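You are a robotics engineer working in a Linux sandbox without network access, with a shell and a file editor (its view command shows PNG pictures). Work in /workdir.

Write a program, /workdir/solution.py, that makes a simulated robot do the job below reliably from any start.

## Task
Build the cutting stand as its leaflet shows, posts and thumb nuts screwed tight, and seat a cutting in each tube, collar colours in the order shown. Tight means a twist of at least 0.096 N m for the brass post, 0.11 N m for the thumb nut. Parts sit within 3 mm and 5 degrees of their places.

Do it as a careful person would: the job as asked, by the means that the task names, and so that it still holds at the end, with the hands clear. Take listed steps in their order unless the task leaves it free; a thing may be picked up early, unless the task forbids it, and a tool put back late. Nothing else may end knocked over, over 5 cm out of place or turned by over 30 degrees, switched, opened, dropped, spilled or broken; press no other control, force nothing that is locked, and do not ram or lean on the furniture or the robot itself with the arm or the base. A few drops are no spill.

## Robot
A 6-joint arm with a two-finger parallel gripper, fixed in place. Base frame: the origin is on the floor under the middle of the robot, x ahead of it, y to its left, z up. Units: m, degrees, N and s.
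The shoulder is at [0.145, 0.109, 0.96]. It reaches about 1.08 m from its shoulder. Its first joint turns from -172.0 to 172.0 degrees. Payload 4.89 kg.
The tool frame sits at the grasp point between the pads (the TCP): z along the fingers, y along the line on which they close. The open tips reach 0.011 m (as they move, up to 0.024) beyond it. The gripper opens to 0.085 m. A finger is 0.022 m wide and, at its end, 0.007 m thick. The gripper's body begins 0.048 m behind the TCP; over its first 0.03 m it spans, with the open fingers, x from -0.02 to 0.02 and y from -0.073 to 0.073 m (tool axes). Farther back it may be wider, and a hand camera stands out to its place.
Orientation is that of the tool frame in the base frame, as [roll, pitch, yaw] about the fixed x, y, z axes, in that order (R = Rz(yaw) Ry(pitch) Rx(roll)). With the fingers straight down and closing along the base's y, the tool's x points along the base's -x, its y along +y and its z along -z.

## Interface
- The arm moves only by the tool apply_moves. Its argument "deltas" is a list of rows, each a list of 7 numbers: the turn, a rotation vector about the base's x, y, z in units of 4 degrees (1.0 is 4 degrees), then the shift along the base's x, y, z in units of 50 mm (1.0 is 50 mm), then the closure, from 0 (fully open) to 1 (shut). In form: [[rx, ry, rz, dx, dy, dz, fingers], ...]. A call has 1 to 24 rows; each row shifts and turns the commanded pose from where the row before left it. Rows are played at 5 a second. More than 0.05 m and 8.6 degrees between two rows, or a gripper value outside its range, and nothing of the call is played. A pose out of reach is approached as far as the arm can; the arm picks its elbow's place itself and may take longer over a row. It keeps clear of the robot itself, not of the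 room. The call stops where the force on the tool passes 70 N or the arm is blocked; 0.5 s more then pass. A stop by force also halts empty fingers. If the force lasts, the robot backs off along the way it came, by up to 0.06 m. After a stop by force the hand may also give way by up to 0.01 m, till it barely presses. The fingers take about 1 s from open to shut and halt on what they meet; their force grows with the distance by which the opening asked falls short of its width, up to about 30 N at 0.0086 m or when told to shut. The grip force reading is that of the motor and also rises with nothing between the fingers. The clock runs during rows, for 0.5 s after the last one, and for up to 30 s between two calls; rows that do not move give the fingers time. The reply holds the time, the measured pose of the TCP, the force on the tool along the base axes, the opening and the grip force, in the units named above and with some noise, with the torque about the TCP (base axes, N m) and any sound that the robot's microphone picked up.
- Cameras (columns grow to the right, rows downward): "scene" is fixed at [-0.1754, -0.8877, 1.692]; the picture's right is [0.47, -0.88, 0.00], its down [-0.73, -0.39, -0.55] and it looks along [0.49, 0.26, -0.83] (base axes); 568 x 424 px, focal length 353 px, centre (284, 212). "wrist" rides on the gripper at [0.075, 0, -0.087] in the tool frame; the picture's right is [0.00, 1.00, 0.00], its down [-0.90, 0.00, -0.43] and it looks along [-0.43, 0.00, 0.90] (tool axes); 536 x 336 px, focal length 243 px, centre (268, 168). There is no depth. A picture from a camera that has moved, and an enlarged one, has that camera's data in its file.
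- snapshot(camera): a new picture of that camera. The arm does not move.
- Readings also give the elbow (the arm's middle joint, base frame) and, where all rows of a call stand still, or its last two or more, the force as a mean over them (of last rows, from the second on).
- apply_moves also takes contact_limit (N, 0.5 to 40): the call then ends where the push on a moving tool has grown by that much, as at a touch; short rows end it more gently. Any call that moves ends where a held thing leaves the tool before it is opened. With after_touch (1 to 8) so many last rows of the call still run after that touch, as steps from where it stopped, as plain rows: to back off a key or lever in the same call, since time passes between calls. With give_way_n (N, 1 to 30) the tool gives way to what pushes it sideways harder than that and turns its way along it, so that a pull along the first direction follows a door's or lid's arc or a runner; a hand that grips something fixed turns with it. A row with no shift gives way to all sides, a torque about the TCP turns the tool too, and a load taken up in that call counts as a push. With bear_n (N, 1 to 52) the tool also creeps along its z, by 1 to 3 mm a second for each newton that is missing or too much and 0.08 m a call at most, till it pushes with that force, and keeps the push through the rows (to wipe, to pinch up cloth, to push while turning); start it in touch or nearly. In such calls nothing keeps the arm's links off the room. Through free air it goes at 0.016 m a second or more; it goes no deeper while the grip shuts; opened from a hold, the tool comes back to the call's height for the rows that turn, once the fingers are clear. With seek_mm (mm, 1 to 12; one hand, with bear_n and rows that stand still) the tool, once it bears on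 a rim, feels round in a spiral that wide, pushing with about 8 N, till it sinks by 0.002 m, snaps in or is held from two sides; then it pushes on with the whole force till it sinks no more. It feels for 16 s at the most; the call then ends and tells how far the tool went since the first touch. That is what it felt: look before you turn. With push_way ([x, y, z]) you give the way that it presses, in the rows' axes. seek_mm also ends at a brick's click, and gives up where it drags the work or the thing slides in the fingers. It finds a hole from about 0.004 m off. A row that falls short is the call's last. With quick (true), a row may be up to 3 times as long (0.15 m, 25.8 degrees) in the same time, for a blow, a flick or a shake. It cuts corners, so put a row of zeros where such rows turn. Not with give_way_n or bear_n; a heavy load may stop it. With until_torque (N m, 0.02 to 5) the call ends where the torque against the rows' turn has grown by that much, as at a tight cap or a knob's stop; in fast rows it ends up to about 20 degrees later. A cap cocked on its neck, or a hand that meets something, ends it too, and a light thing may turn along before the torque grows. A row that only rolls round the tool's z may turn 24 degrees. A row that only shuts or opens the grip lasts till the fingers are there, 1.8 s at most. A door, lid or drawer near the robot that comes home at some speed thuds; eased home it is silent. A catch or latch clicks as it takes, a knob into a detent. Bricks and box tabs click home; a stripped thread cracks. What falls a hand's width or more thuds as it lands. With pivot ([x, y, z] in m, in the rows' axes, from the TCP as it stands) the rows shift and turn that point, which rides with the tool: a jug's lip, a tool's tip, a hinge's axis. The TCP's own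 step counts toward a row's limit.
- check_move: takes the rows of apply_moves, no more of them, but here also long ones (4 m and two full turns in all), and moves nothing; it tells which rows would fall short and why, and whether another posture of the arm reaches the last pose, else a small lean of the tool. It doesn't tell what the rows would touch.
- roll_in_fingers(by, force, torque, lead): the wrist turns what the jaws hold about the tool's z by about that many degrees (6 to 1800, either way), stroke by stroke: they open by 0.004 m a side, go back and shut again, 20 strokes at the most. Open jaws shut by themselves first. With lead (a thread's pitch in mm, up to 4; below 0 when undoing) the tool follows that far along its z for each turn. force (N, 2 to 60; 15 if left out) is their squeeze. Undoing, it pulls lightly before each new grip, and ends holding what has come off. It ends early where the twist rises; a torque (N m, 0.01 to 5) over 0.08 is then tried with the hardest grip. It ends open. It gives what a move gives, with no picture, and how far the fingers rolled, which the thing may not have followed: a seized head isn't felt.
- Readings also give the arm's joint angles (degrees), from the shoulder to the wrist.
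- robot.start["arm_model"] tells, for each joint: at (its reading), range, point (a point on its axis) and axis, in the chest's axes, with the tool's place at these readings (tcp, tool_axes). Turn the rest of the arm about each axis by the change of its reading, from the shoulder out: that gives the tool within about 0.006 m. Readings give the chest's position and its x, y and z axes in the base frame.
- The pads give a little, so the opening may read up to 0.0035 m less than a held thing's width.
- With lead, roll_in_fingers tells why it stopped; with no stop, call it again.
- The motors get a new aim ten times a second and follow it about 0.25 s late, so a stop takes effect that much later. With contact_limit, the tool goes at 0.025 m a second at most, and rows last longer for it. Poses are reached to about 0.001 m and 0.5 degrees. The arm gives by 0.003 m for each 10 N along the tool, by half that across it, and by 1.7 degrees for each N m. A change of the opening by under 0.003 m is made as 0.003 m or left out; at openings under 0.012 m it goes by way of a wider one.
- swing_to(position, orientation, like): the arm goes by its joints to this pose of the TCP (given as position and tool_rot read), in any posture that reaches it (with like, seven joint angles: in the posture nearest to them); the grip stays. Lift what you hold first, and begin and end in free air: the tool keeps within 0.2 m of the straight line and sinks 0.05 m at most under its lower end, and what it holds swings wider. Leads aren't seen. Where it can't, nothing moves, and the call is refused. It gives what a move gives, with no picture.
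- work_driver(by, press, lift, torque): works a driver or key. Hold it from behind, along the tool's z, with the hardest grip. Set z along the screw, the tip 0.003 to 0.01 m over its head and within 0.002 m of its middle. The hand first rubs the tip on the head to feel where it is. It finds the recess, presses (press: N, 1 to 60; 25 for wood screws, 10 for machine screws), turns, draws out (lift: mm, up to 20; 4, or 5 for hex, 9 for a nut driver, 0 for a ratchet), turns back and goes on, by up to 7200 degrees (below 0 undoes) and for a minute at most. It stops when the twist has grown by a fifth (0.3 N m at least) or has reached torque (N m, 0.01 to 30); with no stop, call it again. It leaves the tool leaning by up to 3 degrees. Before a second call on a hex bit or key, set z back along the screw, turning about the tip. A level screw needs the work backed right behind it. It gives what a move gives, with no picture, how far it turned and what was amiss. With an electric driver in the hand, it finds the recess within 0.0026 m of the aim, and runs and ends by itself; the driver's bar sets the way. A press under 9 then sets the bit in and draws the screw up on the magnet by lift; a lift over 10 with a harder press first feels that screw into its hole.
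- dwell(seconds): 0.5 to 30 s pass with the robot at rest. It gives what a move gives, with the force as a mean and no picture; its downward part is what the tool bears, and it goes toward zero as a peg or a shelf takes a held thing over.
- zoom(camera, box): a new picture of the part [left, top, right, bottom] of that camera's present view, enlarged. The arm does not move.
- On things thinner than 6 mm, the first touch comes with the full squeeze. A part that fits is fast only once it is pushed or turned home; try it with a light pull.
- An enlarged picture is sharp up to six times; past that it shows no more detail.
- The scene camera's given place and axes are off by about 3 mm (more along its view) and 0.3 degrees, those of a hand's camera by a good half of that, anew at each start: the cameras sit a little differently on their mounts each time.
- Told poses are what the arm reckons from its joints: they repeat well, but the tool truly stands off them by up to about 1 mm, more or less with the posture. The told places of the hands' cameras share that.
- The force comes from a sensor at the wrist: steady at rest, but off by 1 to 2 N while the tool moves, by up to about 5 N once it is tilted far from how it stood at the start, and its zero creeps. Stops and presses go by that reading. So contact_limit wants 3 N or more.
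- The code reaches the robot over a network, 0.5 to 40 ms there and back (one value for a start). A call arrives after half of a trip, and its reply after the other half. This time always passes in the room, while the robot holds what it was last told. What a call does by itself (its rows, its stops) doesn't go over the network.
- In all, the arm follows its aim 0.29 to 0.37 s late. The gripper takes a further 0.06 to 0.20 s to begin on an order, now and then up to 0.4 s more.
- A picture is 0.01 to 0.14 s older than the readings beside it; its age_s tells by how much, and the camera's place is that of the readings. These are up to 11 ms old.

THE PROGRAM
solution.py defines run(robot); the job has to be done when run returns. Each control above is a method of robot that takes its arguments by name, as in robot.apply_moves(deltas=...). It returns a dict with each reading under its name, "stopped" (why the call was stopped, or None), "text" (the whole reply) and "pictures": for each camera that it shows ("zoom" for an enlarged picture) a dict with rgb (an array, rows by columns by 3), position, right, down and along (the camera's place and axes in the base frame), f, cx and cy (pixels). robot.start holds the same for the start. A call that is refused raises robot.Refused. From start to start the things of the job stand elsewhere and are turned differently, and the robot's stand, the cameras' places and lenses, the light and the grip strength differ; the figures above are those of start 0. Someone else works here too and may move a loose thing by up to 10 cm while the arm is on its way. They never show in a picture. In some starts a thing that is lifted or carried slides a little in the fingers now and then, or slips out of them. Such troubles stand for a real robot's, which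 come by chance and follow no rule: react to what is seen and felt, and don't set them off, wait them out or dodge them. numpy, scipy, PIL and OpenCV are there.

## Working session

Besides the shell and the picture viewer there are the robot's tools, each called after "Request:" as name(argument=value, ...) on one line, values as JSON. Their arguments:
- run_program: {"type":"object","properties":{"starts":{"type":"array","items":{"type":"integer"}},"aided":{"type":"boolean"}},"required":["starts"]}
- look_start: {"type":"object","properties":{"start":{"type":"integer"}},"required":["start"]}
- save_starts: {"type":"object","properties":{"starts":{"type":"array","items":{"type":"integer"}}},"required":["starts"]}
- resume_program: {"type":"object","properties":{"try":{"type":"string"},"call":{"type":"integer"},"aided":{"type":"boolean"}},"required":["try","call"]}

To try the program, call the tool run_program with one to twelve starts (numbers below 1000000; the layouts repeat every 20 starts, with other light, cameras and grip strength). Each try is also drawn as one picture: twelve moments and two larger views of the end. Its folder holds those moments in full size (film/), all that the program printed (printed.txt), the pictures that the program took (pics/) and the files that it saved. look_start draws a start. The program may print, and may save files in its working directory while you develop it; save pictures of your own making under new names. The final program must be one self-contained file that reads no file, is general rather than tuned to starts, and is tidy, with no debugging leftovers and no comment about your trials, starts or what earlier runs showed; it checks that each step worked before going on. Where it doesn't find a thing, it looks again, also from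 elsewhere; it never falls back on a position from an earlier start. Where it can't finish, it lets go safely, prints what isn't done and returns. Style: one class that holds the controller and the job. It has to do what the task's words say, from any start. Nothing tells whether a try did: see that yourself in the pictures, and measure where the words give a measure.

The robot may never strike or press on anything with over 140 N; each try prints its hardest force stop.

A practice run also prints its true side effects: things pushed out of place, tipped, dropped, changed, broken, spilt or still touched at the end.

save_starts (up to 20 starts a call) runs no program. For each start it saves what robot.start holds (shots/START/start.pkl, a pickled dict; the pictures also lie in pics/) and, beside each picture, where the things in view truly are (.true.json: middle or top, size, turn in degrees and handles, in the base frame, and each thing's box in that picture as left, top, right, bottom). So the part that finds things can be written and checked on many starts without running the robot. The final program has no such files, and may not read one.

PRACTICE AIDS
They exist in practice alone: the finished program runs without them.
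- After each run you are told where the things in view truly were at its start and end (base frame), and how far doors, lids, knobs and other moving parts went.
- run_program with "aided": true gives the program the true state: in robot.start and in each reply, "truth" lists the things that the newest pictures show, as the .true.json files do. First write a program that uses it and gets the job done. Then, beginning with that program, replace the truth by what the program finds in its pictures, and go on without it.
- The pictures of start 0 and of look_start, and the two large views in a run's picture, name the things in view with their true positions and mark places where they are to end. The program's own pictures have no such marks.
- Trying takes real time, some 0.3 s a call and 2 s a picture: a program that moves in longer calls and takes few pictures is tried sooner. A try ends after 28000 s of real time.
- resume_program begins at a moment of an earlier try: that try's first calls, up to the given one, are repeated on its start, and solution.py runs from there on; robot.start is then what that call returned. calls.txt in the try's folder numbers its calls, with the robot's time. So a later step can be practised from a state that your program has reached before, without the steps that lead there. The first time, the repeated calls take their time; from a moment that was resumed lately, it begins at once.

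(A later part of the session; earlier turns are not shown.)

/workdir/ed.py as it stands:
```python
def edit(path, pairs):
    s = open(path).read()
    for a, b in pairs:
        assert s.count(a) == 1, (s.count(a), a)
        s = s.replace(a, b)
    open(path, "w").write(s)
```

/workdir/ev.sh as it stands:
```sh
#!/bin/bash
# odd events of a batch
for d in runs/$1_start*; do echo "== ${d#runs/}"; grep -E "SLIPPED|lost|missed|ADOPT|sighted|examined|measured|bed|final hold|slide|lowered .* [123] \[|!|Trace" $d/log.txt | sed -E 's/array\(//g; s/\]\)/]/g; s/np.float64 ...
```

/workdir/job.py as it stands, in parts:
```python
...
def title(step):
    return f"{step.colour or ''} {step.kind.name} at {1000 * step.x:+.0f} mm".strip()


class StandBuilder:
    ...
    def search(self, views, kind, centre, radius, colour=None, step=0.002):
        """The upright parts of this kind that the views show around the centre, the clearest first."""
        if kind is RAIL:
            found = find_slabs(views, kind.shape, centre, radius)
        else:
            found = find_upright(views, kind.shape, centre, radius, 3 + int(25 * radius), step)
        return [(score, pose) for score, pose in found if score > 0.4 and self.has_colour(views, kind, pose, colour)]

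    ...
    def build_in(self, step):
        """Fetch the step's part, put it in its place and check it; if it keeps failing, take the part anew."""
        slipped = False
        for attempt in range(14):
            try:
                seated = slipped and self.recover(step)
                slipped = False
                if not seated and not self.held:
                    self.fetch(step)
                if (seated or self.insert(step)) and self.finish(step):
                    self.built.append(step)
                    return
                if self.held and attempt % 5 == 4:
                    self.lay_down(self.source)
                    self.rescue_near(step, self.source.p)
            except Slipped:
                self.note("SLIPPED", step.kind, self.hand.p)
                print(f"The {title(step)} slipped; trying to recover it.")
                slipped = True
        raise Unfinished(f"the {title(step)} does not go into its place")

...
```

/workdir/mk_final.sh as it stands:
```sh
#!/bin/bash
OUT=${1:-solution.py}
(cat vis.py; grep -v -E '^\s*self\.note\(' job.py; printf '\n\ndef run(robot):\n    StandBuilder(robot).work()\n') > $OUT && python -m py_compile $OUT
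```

Request:
run_program(starts=[212,213,214,215,216,217,218,219,220,221,222,223], aided=true)

```text
start 212: the program ran to its end; ended at 1219 s after 438 calls; force stops 0; side effects: none; picture: runs/040_start212/film.png
truly, at the start (base frame, m): stand base middle [0.416, -0.627, 0.767], turned -136.0 degrees; tube rail middle [0.124, -0.838, 0.788], turned -45.0 degrees; glass tube middle [0.46, -0.306, 0.826], turned -132.0 degrees; pothos cutting middle [0.672, -0.348, 0.844], turned -42.0 degrees; glass tube middle [0.506, -0.347, 0.826], turned -132.0 degrees; inch plant cutting middle [0.534, -0.223, 0.843], turned -42.0 degrees; glass tube middle [0.552, -0.389, 0.826], turned -132.0 degrees; mint cutting middle [0.718, -0.389, 0.839], turned -42.0 degrees; glass tube middle [0.598, -0.43, 0.826], turned -132.0 degrees; coleus cutting middle [0.58, -0.265, 0.842], turned -42.0 degrees; glass tube middle [0.644, -0.472, 0.826], turned -132.0 degrees; pilea cutting middle [0.627, -0.305, 0.84], turned -42.0 degrees; brass post middle [0.191, -0.714, 0.819], turned -135.0 degrees; brass post middle [0.255, -0.778, 0.819], turned -135.0 degrees; thumb nut middle [0.119, -0.723, 0.782], turned -135.0 degrees; thumb nut middle [0.182, -0.786, 0.782], turned -135.0 degrees
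truly, at the end (base frame, m): stand base middle [0.416, -0.626, 0.767], turned -136.0 degrees; tube rail middle [0.417, -0.627, 0.848], turned -136.0 degrees; glass tube middle [0.489, -0.557, 0.816], turned 129.0 degrees; pothos cutting middle [0.489, -0.558, 0.864], turned -136.0 degrees; glass tube middle [0.453, -0.592, 0.817], turned 129.0 degrees; inch plant cutting middle [0.454, -0.593, 0.863], turned -136.0 degrees; glass tube middle [0.417, -0.627, 0.816], turned 130.0 degrees; mint cutting middle [0.417, -0.628, 0.859], turned -136.0 degrees; glass tube middle [0.381, -0.662, 0.816], turned 130.0 degrees; coleus cutting middle [0.381, -0.662, 0.862], turned -136.0 degrees; glass tube middle [0.345, -0.696, 0.816], turned 131.0 degrees; pilea cutting middle [0.346, -0.698, 0.86], turned -136.0 degrees; brass post middle [0.518, -0.528, 0.818], turned -97.0 degrees; brass post middle [0.315, -0.724, 0.818], turned -100.0 degrees; thumb nut middle [0.518, -0.528, 0.862], turned -95.0 degrees; thumb nut middle [0.315, -0.724, 0.862], turned -106.0 degrees
The stand is built and the five cuttings are seated.
437 calls 1219.2 s 84 cpu

start 213: the program ran to its end; ended at 1212 s after 429 calls; force stops 0; side effects: none; picture: runs/040_start213/film.png
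truly, at the start (base frame, m): stand base middle [0.4, -0.677, 0.767], turned -134.0 degrees; tube rail middle [0.113, -0.908, 0.788], turned -45.0 degrees; glass tube middle [0.459, -0.386, 0.826], turned -130.0 degrees; pothos cutting middle [0.672, -0.422, 0.844], turned -40.0 degrees; glass tube middle [0.506, -0.426, 0.826], turned -130.0 degrees; inch plant cutting middle [0.531, -0.301, 0.843], turned -40.0 degrees; glass tube middle [0.553, -0.466, 0.826], turned -130.0 degrees; mint cutting middle [0.719, -0.462, 0.839], turned -40.0 degrees; glass tube middle [0.6, -0.507, 0.826], turned -130.0 degrees; coleus cutting middle [0.578, -0.342, 0.842], turned -40.0 degrees; glass tube middle [0.648, -0.547, 0.826], turned -130.0 degrees; pilea cutting middle [0.626, -0.38, 0.84], turned -40.0 degrees; brass post middle [0.18, -0.784, 0.819], turned -135.0 degrees; brass post middle [0.243, -0.847, 0.819], turned -135.0 degrees; thumb nut middle [0.107, -0.793, 0.782], turned -135.0 degrees; thumb nut middle [0.171, -0.856, 0.782], turned -135.0 degrees
truly, at the end (base frame, m): stand base middle [0.399, -0.676, 0.767], turned -134.0 degrees; tube rail middle [0.4, -0.677, 0.848], turned -134.0 degrees; glass tube middle [0.469, -0.604, 0.816], turned 141.0 degrees; pothos cutting middle [0.47, -0.605, 0.864], turned -133.0 degrees; glass tube middle [0.434, -0.641, 0.816], turned 140.0 degrees; inch plant cutting middle [0.436, -0.642, 0.863], turned -134.0 degrees; glass tube middle [0.4, -0.677, 0.816], turned 139.0 degrees; mint cutting middle [0.401, -0.678, 0.859], turned -134.0 degrees; glass tube middle [0.365, -0.713, 0.816], turned 139.0 degrees; coleus cutting middle [0.366, -0.714, 0.862], turned -134.0 degrees; glass tube middle [0.33, -0.749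, 0.817], turned 140.0 degrees; pilea cutting middle [0.333, -0.752, 0.86], turned -134.0 degrees; brass post middle [0.497, -0.574, 0.818], turned -97.0 degrees; brass post middle [0.302, -0.779, 0.818], turned -101.0 degrees; thumb nut middle [0.497, -0.574, 0.862], turned -112.0 degrees; thumb nut middle [0.302, -0.779, 0.862], turned -107.0 degrees
The stand is built and the five cuttings are seated.
428 calls 1212.3 s 87 cpu

start 214: the program ran to its end; ended at 1155 s after 409 calls; force stops 0; side effects: none; picture: runs/040_start214/film.png
truly, at the start (base frame, m): stand base middle [0.413, -0.676, 0.767], turned -3.0 degrees; tube rail middle [0.124, -0.909, 0.788], turned -45.0 degrees; glass tube middle [0.478, -0.367, 0.826], turned -136.0 degrees; pothos cutting middle [0.687, -0.423, 0.844], turned -46.0 degrees; glass tube middle [0.521, -0.411, 0.826], turned -136.0 degrees; inch plant cutting middle [0.558, -0.289, 0.843], turned -46.0 degrees; glass tube middle [0.564, -0.456, 0.826], turned -136.0 degrees; mint cutting middle [0.73, -0.468, 0.839], turned -46.0 degrees; glass tube middle [0.608, -0.5, 0.826], turned -136.0 degrees; coleus cutting middle [0.601, -0.334, 0.842], turned -46.0 degrees; glass tube middle [0.651, -0.545, 0.826], turned -136.0 degrees; pilea cutting middle [0.646, -0.377, 0.84], turned -46.0 degrees; brass post middle [0.191, -0.785, 0.819], turned -135.0 degrees; brass post middle [0.255, -0.849, 0.819], turned -135.0 degrees; thumb nut middle [0.119, -0.793, 0.782], turned -135.0 degrees; thumb nut middle [0.182, -0.857, 0.782], turned -135.0 degrees
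truly, at the end (base frame, m): stand base middle [0.413, -0.675, 0.767], turned -3.0 degrees; tube rail middle [0.412, -0.675, 0.848], turned -2.0 degrees; glass tube middle [0.313, -0.671, 0.816], turned -97.0 degrees; pothos cutting middle [0.313, -0.672, 0.864], turned 178.0 degrees; glass tube middle [0.363, -0.673, 0.816], turned -96.0 degrees; inch plant cutting middle [0.363, -0.675, 0.863], turned 178.0 degrees; glass tube middle [0.413, -0.675, 0.816], turned -97.0 degrees; mint cutting middle [0.413, -0.677, 0.859], turned 178.0 degrees; glass tube middle [0.463, -0.678, 0.816], turned -96.0 degrees; coleus cutting middle [0.463, -0.679, 0.862], turned 177.0 degrees; glass tube middle [0.513, -0.68, 0.816], turned -96.0 degrees; pilea cutting middle [0.513, -0.683, 0.86], turned 178.0 degrees; brass post middle [0.272, -0.668, 0.818], turned -56.0 degrees; thumb nut middle [0.272, -0.668, 0.862], turned -54.0 degrees; thumb nut middle [0.554, -0.682, 0.862], turned 36.0 degrees; cutting stand leaflet middle [0.594, -0.862, 0.883], turned -135.0 degrees
The stand is built and the five cuttings are seated.
408 calls 1155.4 s 60 cpu

start 215: the program ran to its end; ended at 1152 s after 454 calls; force stops 0; side effects: none; picture: runs/040_start215/film.png
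truly, at the start (base frame, m): stand base middle [0.322, -0.704, 0.767], turned -95.0 degrees; tube rail middle [0.018, -0.944, 0.788], turned -45.0 degrees; glass tube middle [0.351, -0.398, 0.826], turned -134.0 degrees; pothos cutting middle [0.562, -0.446, 0.844], turned -44.0 degrees; glass tube middle [0.396, -0.44, 0.826], turned -134.0 degrees; inch plant cutting middle [0.428, -0.317, 0.843], turned -44.0 degrees; glass tube middle [0.441, -0.483, 0.826], turned -134.0 degrees; mint cutting middle [0.607, -0.489, 0.839], turned -44.0 degrees; glass tube middle [0.486, -0.526, 0.826], turned -134.0 degrees; coleus cutting middle [0.473, -0.36, 0.842], turned -44.0 degrees; glass tube middle [0.531, -0.569, 0.826], turned -134.0 degrees; pilea cutting middle [0.519, -0.401, 0.84], turned -44.0 degrees; brass post middle [0.085, -0.82, 0.819], turned -135.0 degrees; brass post middle [0.148, -0.884, 0.819], turned -135.0 degrees; thumb nut middle [0.013, -0.829, 0.782], turned -135.0 degrees; thumb nut middle [0.076, -0.892, 0.782], turned -135.0 degrees
truly, at the end (base frame, m): stand base middle [0.321, -0.703, 0.767], turned -95.0 degrees; tube rail middle [0.322, -0.703, 0.848], turned -95.0 degrees; glass tube middle [0.33, -0.604, 0.816], turned -174.0 degrees; pothos cutting middle [0.331, -0.604, 0.864], turned -95.0 degrees; glass tube middle [0.326, -0.654, 0.816], turned -170.0 degrees; inch plant cutting middle [0.328, -0.654, 0.863], turned -95.0 degrees; glass tube middle [0.322, -0.704, 0.816], turned -170.0 degrees; mint cutting middle [0.323, -0.704, 0.859], turned -95.0 degrees; glass tube middle [0.318, -0.753, 0.816], turned -175.0 degrees; coleus cutting middle [0.319, -0.753, 0.862], turned -95.0 degrees; glass tube middle [0.313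, -0.802, 0.816], turned -176.0 degrees; pilea cutting middle [0.316, -0.803, 0.86], turned -90.0 degrees; brass post middle [0.333, -0.563, 0.818], turned -51.0 degrees; brass post middle [0.31, -0.844, 0.818], turned -55.0 degrees; thumb nut middle [0.333, -0.563, 0.862], turned -46.0 degrees; thumb nut middle [0.31, -0.844, 0.862], turned -55.0 degrees
The tube at -50 mm slipped; trying to recover it.
The tube at -50 mm slipped; trying to recover it.
The tube at +0 mm slipped; trying to recover it.
The tube at +0 mm slipped; trying to recover it.
The stand is built and the five cuttings are seated.
453 calls 1152.0 s 50 cpu

start 216: the program ran to its end; ended at 1165 s after 435 calls; force stops 0; side effects: none; picture: runs/040_start216/film.png
truly, at the start (base frame, m): stand base middle [0.426, -0.545, 0.767], turned -133.0 degrees; tube rail middle [0.124, -0.767, 0.788], turned -45.0 degrees; glass tube middle [0.467, -0.248, 0.826], turned -135.0 degrees; pothos cutting middle [0.677, -0.301, 0.844], turned -45.0 degrees; glass tube middle [0.511, -0.292, 0.826], turned -135.0 degrees; inch plant cutting middle [0.546, -0.17, 0.843], turned -45.0 degrees; glass tube middle [0.555, -0.336, 0.826], turned -135.0 degrees; mint cutting middle [0.721, -0.345, 0.839], turned -45.0 degrees; glass tube middle [0.599, -0.38, 0.826], turned -135.0 degrees; coleus cutting middle [0.59, -0.214, 0.842], turned -45.0 degrees; glass tube middle [0.643, -0.424, 0.826], turned -135.0 degrees; pilea cutting middle [0.635, -0.256, 0.84], turned -45.0 degrees; brass post middle [0.191, -0.643, 0.819], turned -135.0 degrees; brass post middle [0.255, -0.707, 0.819], turned -135.0 degrees; thumb nut middle [0.119, -0.652, 0.782], turned -135.0 degrees; thumb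 nut middle [0.182, -0.716, 0.782], turned -135.0 degrees
truly, at the end (base frame, m): stand base middle [0.426, -0.544, 0.767], turned -133.0 degrees; tube rail middle [0.426, -0.543, 0.848], turned -133.0 degrees; glass tube middle [0.495, -0.471, 0.817], turned 124.0 degrees; pothos cutting middle [0.496, -0.471, 0.864], turned -133.0 degrees; glass tube middle [0.46, -0.508, 0.816], turned 125.0 degrees; inch plant cutting middle [0.462, -0.508, 0.863], turned -133.0 degrees; glass tube middle [0.427, -0.544, 0.816], turned 126.0 degrees; mint cutting middle [0.427, -0.544, 0.859], turned -133.0 degrees; glass tube middle [0.393, -0.581, 0.817], turned 127.0 degrees; coleus cutting middle [0.393, -0.581, 0.862], turned -133.0 degrees; glass tube middle [0.358, -0.617, 0.816], turned 128.0 degrees; pilea cutting middle [0.36, -0.619, 0.86], turned -132.0 degrees; brass post middle [0.522, -0.441, 0.818], turned -100.0 degrees; brass post middle [0.33, -0.647, 0.818], turned -103.0 degrees; thumb nut middle [0.33, -0.647, 0.862], turned -100.0 degrees; cutting stand leaflet middle [0.584, -0.725, 0.883], turned -135.0 degrees
The stand is built and the five cuttings are seated.
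434 calls 1165.2 s 55 cpu

start 217: the program ran to its end; ended at 1196 s after 437 calls; force stops 0; side effects: none; picture: runs/040_start217/film.png
truly, at the start (base frame, m): stand base middle [0.335, -0.535, 0.767], turned -140.0 degrees; tube rail middle [0.042, -0.767, 0.788], turned -44.0 degrees; glass tube middle [0.4, -0.245, 0.826], turned -135.0 degrees; pothos cutting middle [0.61, -0.3, 0.844], turned -45.0 degrees; glass tube middle [0.444, -0.29, 0.826], turned -135.0 degrees; inch plant cutting middle [0.479, -0.167, 0.843], turned -45.0 degrees; glass tube middle [0.487, -0.334, 0.826], turned -135.0 degrees; mint cutting middle [0.653, -0.344, 0.839], turned -45.0 degrees; glass tube middle [0.531, -0.378, 0.826], turned -135.0 degrees; coleus cutting middle [0.523, -0.211, 0.842], turned -45.0 degrees; glass tube middle [0.575, -0.422, 0.826], turned -135.0 degrees; pilea cutting middle [0.568, -0.254, 0.84], turned -45.0 degrees; brass post middle [0.107, -0.643, 0.819], turned -134.0 degrees; brass post middle [0.172, -0.706, 0.819], turned -134.0 degrees; thumb nut middle [0.035, -0.652, 0.782], turned -134.0 degrees; thumb nut middle [0.1, -0.715, 0.782], turned -134.0 degrees
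truly, at the end (base frame, m): stand base middle [0.335, -0.535, 0.767], turned -140.0 degrees; tube rail middle [0.336, -0.535, 0.848], turned -140.0 degrees; glass tube middle [0.412, -0.471, 0.816], turned 121.0 degrees; pothos cutting middle [0.412, -0.472, 0.864], turned -140.0 degrees; glass tube middle [0.374, -0.503, 0.816], turned 121.0 degrees; inch plant cutting middle [0.374, -0.504, 0.863], turned -140.0 degrees; glass tube middle [0.335, -0.535, 0.816], turned 123.0 degrees; mint cutting middle [0.336, -0.536, 0.859], turned -140.0 degrees; glass tube middle [0.298, -0.568, 0.816], turned 121.0 degrees; coleus cutting middle [0.298, -0.569, 0.862], turned -140.0 degrees; glass tube middle [0.26, -0.6, 0.816], turned 115.0 degrees; pilea cutting middle [0.262, -0.602, 0.86], turned -131.0 degrees; brass post middle [0.443, -0.444, 0.818], turned -96.0 degrees; brass post middle [0.227, -0.626, 0.818], turned -101.0 degrees; thumb nut middle [0.443, -0.444, 0.862], turned -89.0 degrees; thumb nut middle [0.227, -0.626, 0.862], turned -107.0 degrees
The tube at +100 mm slipped; trying to recover it.
The tube at +100 mm slipped; trying to recover it.
The stand is built and the five cuttings are seated.
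436 calls 1195.9 s 52 cpu

start 218: the program ran to its end; ended at 1161 s after 428 calls; force stops 0; side effects: none; picture: runs/040_start218/film.png
truly, at the start (base frame, m): stand base middle [0.341, -0.543, 0.767], turned -147.0 degrees; tube rail middle [0.053, -0.767, 0.788], turned -45.0 degrees; glass tube middle [0.393, -0.241, 0.826], turned -133.0 degrees; pothos cutting middle [0.605, -0.286, 0.844], turned -43.0 degrees; glass tube middle [0.439, -0.283, 0.826], turned -133.0 degrees; inch plant cutting middle [0.468, -0.16, 0.843], turned -43.0 degrees; glass tube middle [0.484, -0.325, 0.826], turned -133.0 degrees; mint cutting middle [0.65, -0.328, 0.839], turned -43.0 degrees; glass tube middle [0.53, -0.367, 0.826], turned -133.0 degrees; coleus cutting middle [0.514, -0.202, 0.842], turned -43.0 degrees; glass tube middle [0.575, -0.409, 0.826], turned -133.0 degrees; pilea cutting middle [0.561, -0.242, 0.84], turned -43.0 degrees; brass post middle [0.12, -0.643, 0.819], turned -135.0 degrees; brass post middle [0.184, -0.707, 0.819], turned -135.0 degrees; thumb nut middle [0.048, -0.652, 0.782], turned -135.0 degrees; thumb nut middle [0.112, -0.716, 0.782], turned -135.0 degrees
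truly, at the end (base frame, m): stand base middle [0.341, -0.542, 0.767], turned -148.0 degrees; tube rail middle [0.342, -0.542, 0.848], turned -148.0 degrees; glass tube middle [0.426, -0.489, 0.816], turned 115.0 degrees; pothos cutting middle [0.426, -0.49, 0.864], turned -148.0 degrees; glass tube middle [0.384, -0.516, 0.816], turned 116.0 degrees; inch plant cutting middle [0.384, -0.517, 0.863], turned -147.0 degrees; glass tube middle [0.341, -0.542, 0.816], turned 117.0 degrees; mint cutting middle [0.341, -0.543, 0.859], turned -148.0 degrees; glass tube middle [0.299, -0.569, 0.816], turned 118.0 degrees; coleus cutting middle [0.299, -0.57, 0.862], turned -148.0 degrees; glass tube middle [0.256, -0.596, 0.817], turned 117.0 degrees; pilea cutting middle [0.258, -0.599, 0.86], turned -147.0 degrees; brass post middle [0.46, -0.467, 0.818], turned -108.0 degrees; brass post middle [0.221, -0.618, 0.818], turned -113.0 degrees; thumb nut middle [0.46, -0.467, 0.862], turned -101.0 degrees; thumb nut middle [0.221, -0.618, 0.862], turned -110.0 degrees
The stand is built and the five cuttings are seated.
427 calls 1161.2 s 57 cpu

start 219: the program ran to its end; ended at 1256 s after 463 calls; force stops 0; side effects: none; picture: runs/040_start219/film.png
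truly, at the start (base frame, m): stand base middle [0.397, -0.805, 0.767], turned -119.0 degrees; tube rail middle [0.088, -1.015, 0.788], turned -45.0 degrees; glass tube middle [0.431, -0.459, 0.826], turned -135.0 degrees; pothos cutting middle [0.641, -0.512, 0.844], turned -45.0 degrees; glass tube middle [0.475, -0.503, 0.826], turned -135.0 degrees; inch plant cutting middle [0.509, -0.38, 0.843], turned -45.0 degrees; glass tube middle [0.519, -0.546, 0.826], turned -135.0 degrees; mint cutting middle [0.685, -0.555, 0.839], turned -45.0 degrees; glass tube middle [0.562, -0.59, 0.826], turned -135.0 degrees; coleus cutting middle [0.553, -0.424, 0.842], turned -45.0 degrees; glass tube middle [0.606, -0.634, 0.826], turned -135.0 degrees; pilea cutting middle [0.598, -0.466, 0.84], turned -45.0 degrees; brass post middle [0.156, -0.891, 0.819], turned -135.0 degrees; brass post middle [0.219, -0.955, 0.819], turned -135.0 degrees; thumb nut middle [0.083, -0.899, 0.782], turned -135.0 degrees; thumb nut middle [0.147, -0.963, 0.782], turned -135.0 degrees
truly, at the end (base frame, m): stand base middle [0.367, -0.773, 0.767], turned -133.0 degrees; tube rail middle [0.367, -0.773, 0.848], turned -132.0 degrees; glass tube middle [0.435, -0.7, 0.816], turned 143.0 degrees; pothos cutting middle [0.436, -0.7, 0.864], turned -133.0 degrees; glass tube middle [0.401, -0.736, 0.816], turned 143.0 degrees; inch plant cutting middle [0.402, -0.737, 0.863], turned -132.0 degrees; glass tube middle [0.367, -0.773, 0.816], turned 143.0 degrees; mint cutting middle [0.368, -0.774, 0.859], turned -133.0 degrees; glass tube middle [0.334, -0.81, 0.816], turned 145.0 degrees; coleus cutting middle [0.334, -0.811, 0.862], turned -133.0 degrees; glass tube middle [0.3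, -0.847, 0.816], turned -125.0 degrees; pilea cutting middle [0.302, -0.849, 0.86], turned -133.0 degrees; brass post middle [0.272, -0.877, 0.818], turned -98.0 degrees; thumb nut middle [0.272, -0.877, 0.862], turned -100.0 degrees; cutting stand leaflet middle [0.548, -0.963, 0.883], turned -135.0 degrees; rail tray middle [0.131, -0.972, 0.766], turned -135.0 degrees
The stand is built and the five cuttings are seated.
462 calls 1256.5 s 93 cpu

start 220: the program ran to its end; ended at 1166 s after 430 calls; force stops 0; side effects: none; picture: runs/040_start220/film.png
truly, at the start (base frame, m): stand base middle [0.382, -0.711, 0.767], turned -134.0 degrees; tube rail middle [0.074, -0.941, 0.788], turned -45.0 degrees; glass tube middle [0.44, -0.412, 0.826], turned -135.0 degrees; pothos cutting middle [0.65, -0.464, 0.844], turned -45.0 degrees; glass tube middle [0.484, -0.455, 0.826], turned -135.0 degrees; inch plant cutting middle [0.518, -0.333, 0.843], turned -45.0 degrees; glass tube middle [0.528, -0.499, 0.826], turned -135.0 degrees; mint cutting middle [0.694, -0.508, 0.839], turned -45.0 degrees; glass tube middle [0.572, -0.543, 0.826], turned -135.0 degrees; coleus cutting middle [0.562, -0.377, 0.842], turned -45.0 degrees; glass tube middle [0.616, -0.586, 0.826], turned -135.0 degrees; pilea cutting middle [0.608, -0.419, 0.84], turned -45.0 degrees; brass post middle [0.141, -0.817, 0.819], turned -135.0 degrees; brass post middle [0.205, -0.881, 0.819], turned -135.0 degrees; thumb nut middle [0.069, -0.826, 0.782], turned -135.0 degrees; thumb nut middle [0.133, -0.889, 0.782], turned -135.0 degrees
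truly, at the end (base frame, m): stand base middle [0.382, -0.711, 0.767], turned -134.0 degrees; tube rail middle [0.382, -0.71, 0.848], turned -135.0 degrees; glass tube middle [0.452, -0.64, 0.816], turned 138.0 degrees; pothos cutting middle [0.453, -0.641, 0.864], turned -134.0 degrees; glass tube middle [0.416, -0.675, 0.816], turned 138.0 degrees; inch plant cutting middle [0.417, -0.677, 0.863], turned -135.0 degrees; glass tube middle [0.382, -0.711, 0.817], turned 138.0 degrees; mint cutting middle [0.382, -0.711, 0.859], turned -135.0 degrees; glass tube middle [0.346, -0.747, 0.816], turned 137.0 degrees; coleus cutting middle [0.347, -0.748, 0.862], turned -134.0 degrees; glass tube middle [0.311, -0.782, 0.816], turned 137.0 degrees; pilea cutting middle [0.314, -0.785, 0.86], turned -134.0 degrees; brass post middle [0.48, -0.61, 0.818], turned -95.0 degrees; brass post middle [0.283, -0.811, 0.818], turned -98.0 degrees; thumb nut middle [0.48, -0.61, 0.862], turned -87.0 degrees; thumb nut middle [0.283, -0.811, 0.862], turned -101.0 degrees
The stand is built and the five cuttings are seated.
429 calls 1165.7 s 63 cpu

start 221: the program ran to its end; ended at 1170 s after 433 calls; force stops 0; side effects: none; picture: runs/040_start221/film.png
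truly, at the start (base frame, m): stand base middle [0.32, -0.685, 0.767], turned -64.0 degrees; tube rail middle [0.088, -0.873, 0.788], turned -45.0 degrees; glass tube middle [0.425, -0.343, 0.826], turned -134.0 degrees; pothos cutting middle [0.636, -0.391, 0.844], turned -44.0 degrees; glass tube middle [0.47, -0.386, 0.826], turned -134.0 degrees; inch plant cutting middle [0.502, -0.262, 0.843], turned -44.0 degrees; glass tube middle [0.514, -0.429, 0.826], turned -134.0 degrees; mint cutting middle [0.681, -0.434, 0.839], turned -44.0 degrees; glass tube middle [0.559, -0.471, 0.826], turned -134.0 degrees; coleus cutting middle [0.546, -0.305, 0.842], turned -44.0 degrees; glass tube middle [0.604, -0.514, 0.826], turned -134.0 degrees; pilea cutting middle [0.593, -0.347, 0.84], turned -44.0 degrees; brass post middle [0.156, -0.75, 0.819], turned -135.0 degrees; brass post middle [0.219, -0.813, 0.819], turned -135.0 degrees; thumb nut middle [0.083, -0.758, 0.782], turned -135.0 degrees; thumb nut middle [0.147, -0.822, 0.782], turned -135.0 degrees
truly, at the end (base frame, m): stand base middle [0.319, -0.685, 0.767], turned -65.0 degrees; tube rail middle [0.318, -0.685, 0.848], turned -65.0 degrees; glass tube middle [0.276, -0.595, 0.817], turned -161.0 degrees; pothos cutting middle [0.275, -0.595, 0.864], turned 109.0 degrees; glass tube middle [0.297, -0.64, 0.816], turned -155.0 degrees; inch plant cutting middle [0.295, -0.64, 0.863], turned 117.0 degrees; glass tube middle [0.318, -0.685, 0.816], turned -155.0 degrees; mint cutting middle [0.318, -0.685, 0.859], turned 115.0 degrees; glass tube middle [0.34, -0.73, 0.816], turned -155.0 degrees; coleus cutting middle [0.339, -0.73, 0.862], turned 115.0 degrees; glass tube middle [0.361, -0.776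, 0.816], turned -155.0 degrees; pilea cutting middle [0.358, -0.777, 0.86], turned 116.0 degrees; brass post middle [0.259, -0.558, 0.818], turned -27.0 degrees; brass post middle [0.38, -0.813, 0.818], turned -31.0 degrees; thumb nut middle [0.259, -0.558, 0.862], turned -23.0 degrees; thumb nut middle [0.38, -0.813, 0.862], turned -27.0 degrees
The stand is built and the five cuttings are seated.
432 calls 1169.8 s 50 cpu

start 222: the program ran to its end; ended at 1178 s after 417 calls; force stops 0; side effects: none; picture: runs/040_start222/film.png
truly, at the start (base frame, m): stand base middle [0.374, -0.739, 0.767], turned -123.0 degrees; tube rail middle [0.053, -0.909, 0.788], turned -45.0 degrees; glass tube middle [0.373, -0.39, 0.826], turned -132.0 degrees; pothos cutting middle [0.586, -0.432, 0.844], turned -42.0 degrees; glass tube middle [0.419, -0.431, 0.826], turned -132.0 degrees; inch plant cutting middle [0.447, -0.307, 0.843], turned -42.0 degrees; glass tube middle [0.465, -0.473, 0.826], turned -132.0 degrees; mint cutting middle [0.632, -0.473, 0.839], turned -42.0 degrees; glass tube middle [0.512, -0.514, 0.826], turned -132.0 degrees; coleus cutting middle [0.493, -0.349, 0.842], turned -42.0 degrees; glass tube middle [0.558, -0.556, 0.826], turned -132.0 degrees; pilea cutting middle [0.541, -0.389, 0.84], turned -42.0 degrees; brass post middle [0.12, -0.785, 0.819], turned -135.0 degrees; brass post middle [0.184, -0.849, 0.819], turned -135.0 degrees; thumb nut middle [0.048, -0.793, 0.782], turned -135.0 degrees; thumb nut middle [0.112, -0.857, 0.782], turned -135.0 degrees
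truly, at the end (base frame, m): stand base middle [0.373, -0.739, 0.767], turned -123.0 degrees; tube rail middle [0.373, -0.738, 0.848], turned -123.0 degrees; glass tube middle [0.428, -0.655, 0.816], turned 156.0 degrees; pothos cutting middle [0.429, -0.656, 0.864], turned -123.0 degrees; glass tube middle [0.4, -0.697, 0.816], turned 156.0 degrees; inch plant cutting middle [0.402, -0.698, 0.863], turned -123.0 degrees; glass tube middle [0.374, -0.739, 0.817], turned 154.0 degrees; mint cutting middle [0.374, -0.74, 0.859], turned -123.0 degrees; glass tube middle [0.346, -0.781, 0.816], turned 155.0 degrees; coleus cutting middle [0.348, -0.782, 0.862], turned -123.0 degrees; glass tube middle [0.319, -0.822, 0.816], turned 154.0 degrees; pilea cutting middle [0.322, -0.824, 0.86], turned -123.0 degrees; brass post middle [0.45, -0.621, 0.818], turned -82.0 degrees; brass post middle [0.297, -0.857, 0.818], turned -86.0 degrees; thumb nut middle [0.45, -0.621, 0.862], turned -74.0 degrees; thumb nut middle [0.297, -0.857, 0.862], turned -73.0 degrees
The stand is built and the five cuttings are seated.
416 calls 1178.3 s 59 cpu

start 223: the program ran to its end; ended at 1178 s after 438 calls; force stops 0; side effects: none; picture: runs/040_start223/film.png
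truly, at the start (base frame, m): stand base middle [0.332, -0.605, 0.767], turned 102.0 degrees; tube rail middle [0.018, -0.873, 0.788], turned -45.0 degrees; glass tube middle [0.356, -0.335, 0.826], turned -132.0 degrees; pothos cutting middle [0.569, -0.377, 0.844], turned -42.0 degrees; glass tube middle [0.403, -0.376, 0.826], turned -132.0 degrees; inch plant cutting middle [0.431, -0.252, 0.843], turned -42.0 degrees; glass tube middle [0.449, -0.418, 0.826], turned -132.0 degrees; mint cutting middle [0.615, -0.418, 0.839], turned -42.0 degrees; glass tube middle [0.495, -0.459, 0.826], turned -132.0 degrees; coleus cutting middle [0.477, -0.294, 0.842], turned -42.0 degrees; glass tube middle [0.541, -0.501, 0.826], turned -132.0 degrees; pilea cutting middle [0.524, -0.334, 0.84], turned -42.0 degrees; brass post middle [0.085, -0.75, 0.819], turned -135.0 degrees; brass post middle [0.148, -0.813, 0.819], turned -135.0 degrees; thumb nut middle [0.013, -0.758, 0.782], turned -135.0 degrees; thumb nut middle [0.076, -0.822, 0.782], turned -135.0 degrees
truly, at the end (base frame, m): stand base middle [0.333, -0.605, 0.767], turned 103.0 degrees; tube rail middle [0.333, -0.606, 0.848], turned -77.0 degrees; glass tube middle [0.355, -0.704, 0.816], turned -161.0 degrees; pothos cutting middle [0.354, -0.703, 0.864], turned 102.0 degrees; glass tube middle [0.344, -0.654, 0.816], turned -162.0 degrees; inch plant cutting middle [0.342, -0.654, 0.863], turned 102.0 degrees; glass tube middle [0.333, -0.606, 0.816], turned -162.0 degrees; mint cutting middle [0.332, -0.606, 0.859], turned 103.0 degrees; glass tube middle [0.321, -0.557, 0.816], turned -158.0 degrees; coleus cutting middle [0.32, -0.556, 0.862], turned 102.0 degrees; glass tube middle [0.31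, -0.508, 0.816], turned -163.0 degrees; pilea cutting middle [0.307, -0.509, 0.86], turned 101.0 degrees; brass post middle [0.364, -0.743, 0.818], turned -38.0 degrees; brass post middle [0.302, -0.467, 0.818], turned -39.0 degrees; thumb nut middle [0.364, -0.743, 0.862], turned -40.0 degrees; thumb nut middle [0.302, -0.467, 0.862], turned -46.0 degrees
The stand is built and the five cuttings are seated.
437 calls 1177.9 s 52 cpu
```

```bash
cd /workdir; ./ev.sh 040 140 10; for k in post "thumb nut" rail tube cutting; do grep -h "placed $k" runs/040_start*/log.txt | python3 -c "
import sys,re,numpy as np
S=[];O=[]
for l in sys.stdin:
    m=re.search(r'placed [a-z ]+ ([\d.]+) ',l); S.append(float(m[1]))
print('$k', len(S), 'rating percentiles', np.percentile(S,[0,10,50]).round(2))"; done; grep -h "twist" runs/040_start*/log.txt | awk '{print $4,$5}' | sort | sed -n '1p;$p'
```

```text
== 040_start212
== 040_start213
112 lowered rail 1 [ 0.0002 0.0002 -0.0003] [0.6, 0.3, 0.7] True
== 040_start214
280 lowered tube 1 [ 0.0003 0.0009 -0.0001] [1.5, 1.2, 0.0] True
329 lowered cutting 1 [ 0. -0.0005 0.0004] [1.3, 0.1, 1.2] True
== 040_start215
 ! 212 apply_moves {'stopped': 'stopped in row 4: the held thing left the tool; the commanded pose is '} [0.3957, -0.4399, 1.0047] [1.8, 0.8
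212 SLIPPED tube [ 0.3957 -0.4399 1.0047]
214 lost tube 0.000
214 SLIPPED tube [ 0.3957 -0.4399 1.0047]
236 lowered tube 1 [0.0002 0.0002 0.002 ] [1.1, 1.1, 1.2] True
 ! 252 apply_moves {'stopped': 'stopped in row 5: the held thing left the tool; the commanded pose is '} [0.4407, -0.483, 1.0057] [1.5, 0.4,
252 SLIPPED tube [ 0.4407 -0.483 1.0057]
254 lost tube 0.000
254 SLIPPED tube [ 0.4407 -0.483 1.0058]
267 held tube 0.577 0.756 [-0.6 0. -2.1] -0.000 ADOPT [ 0.316 -0.7035 0.9344] yaw 47.0 tilt 0.0 ERR [-0. -0.5 -2.9] tyaw -80.0 ttilt 0 w 0.0
== 040_start216
190 measured 2 [ 0.4263 -0.5432 0.7711] yaw -133.0 tilt 0.0 ERR [ 0.3 0.8 -0.9] tyaw -133.0 ttilt 0
== 040_start217
 ! 272 apply_moves {'stopped': 'stopped in row 5: the held thing left the tool; the commanded pose is '} [0.5741, -0.4228, 1.0066] [-0.2, -0
272 SLIPPED tube [ 0.5741 -0.4228 1.0066]
274 lost tube 0.000
274 SLIPPED tube [ 0.5741 -0.4228 1.0066]
309 held cutting 0.507 0.635 [-0.9 0.1 3.1] -0.000 ADOPT [ 0.3333 -0.5352 1.0011] yaw -139.4 tilt 0.4 ERR [ 0.3 -0.7 -0.1] tyaw -140.0 ttilt
315 lowered cutting 1 [-0.0001 -0. 0.0034] [-0.4, -0.4, 0.8] True
== 040_start218
108 lowered rail 1 [-0.0005 -0.0008 0.0103] [0.2, 0.8, -0.1] True
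 ! 109 apply_moves {'stopped': 'stopped in row 3: it sank and bears again, or is held from two sides; ', 'the tool went since the first touc
109 lowered rail 2 [-0.0004 -0.0004 -0.0006] [0.0, 0.6, 1.1] True
288 lowered tube 1 [0. 0.0004 0.0046] [-0.2, 1.0, -1.0] True
373 held cutting 0.463 0.605 [ 2. -0.2 -2.3] 0.000 ADOPT [ 0.5134 -0.2027 0.9784] yaw -42.8 tilt 0.5 ERR [ 1. -0. 0.6] tyaw -43.0 ttilt 0 w 
== 040_start219
33 slide -0.066 0.004 [ 0.3968 -0.8045 0.7724] yaw -119.2 tilt 0.0 [ 0.3663 -0.7714 0.7724] yaw -135.2 tilt 0.0
49 measured 2 [ 0.3672 -0.773 0.7724] yaw -132.7 tilt 0.0 ERR [0.2 0. 0.4] tyaw -133.0 ttilt 0
 ! 113 apply_moves {} REACH [0.2919, -0.8718, 0.895] [-0.7, -0.8, -0.7] 0.0321
== 040_start220
== 040_start221
189 measured 2 [ 0.3178 -0.6849 0.7717] yaw -64.7 tilt 0.0 ERR [-1.2 0.1 -0.3] tyaw -65.0 ttilt 0
353 lowered cutting 1 [-0.0003 -0.0009 -0.0001] [-0.1, -0.5, 0.3] True
== 040_start222
== 040_start223
423 measured 2 [ 0.3339 -0.6043 0.7714] yaw 102.9 tilt 0.0 ERR [ 0.9 0.7 -0.6] tyaw 103.0 ttilt 0
post 24 rating percentiles [0.77 0.8  0.86]
thumb nut 25 rating percentiles [0.62 0.68 0.76]
rail 12 rating percentiles [0.8  0.82 0.85]
tube 60 rating percentiles [0.52 0.54 0.6 ]
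cutting 138 rating percentiles [0.33 0.44 0.68]
0.140 
0.290 
```

```bash
cd /workdir && cat > e.py <<'EOF'
from ed import edit
edit('job.py', [
('''                print(f"The {title(step)} slipped; trying to recover it.")
''', '''                if not slipped:
                    print(f"The {title(step)} slipped; trying to recover it.")
''')])
EOF
python e.py; cp vis.py vis_041.py; cp job.py job_041.py; ./mk_final.sh && python unused.py solution.py; awk 'length>120' solution.py | wc -l; grep -n "truth\|open(\|pickle\|note" solution.py; grep -n -A24 "def build_in" solution.py; cp solution.py final_041.py; md5sum solution.py
```

```text
0
1595:    def build_in(self, step):
1596-        """Fetch the step's part, put it in its place and check it; if it keeps failing, take the part anew."""
1597-        slipped = False
1598-        for attempt in range(14):
1599-            try:
1600-                seated = slipped and self.recover(step)
1601-                slipped = False
1602-                if not seated and not self.held:
1603-                    self.fetch(step)
1604-                if (seated or self.insert(step)) and self.finish(step):
1605-                    self.built.append(step)
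1606-                    return
1607-                if self.held and attempt % 5 == 4:
1608-                    self.lay_down(self.source)
1609-                    self.rescue_near(step, self.source.p)
1610-            except Slipped:
1611-                if not slipped:
1612-                    print(f"The {title(step)} slipped; trying to recover it.")
1613-                slipped = True
1614-        raise Unfinished(f"the {title(step)} does not go into its place")
1615-
1616-    # The job
1617-
1618-    def build(self):
1619-        self.play([self.eased(self.hand)])
80511d2c161e55ab75d046add54f4756  solution.py
```

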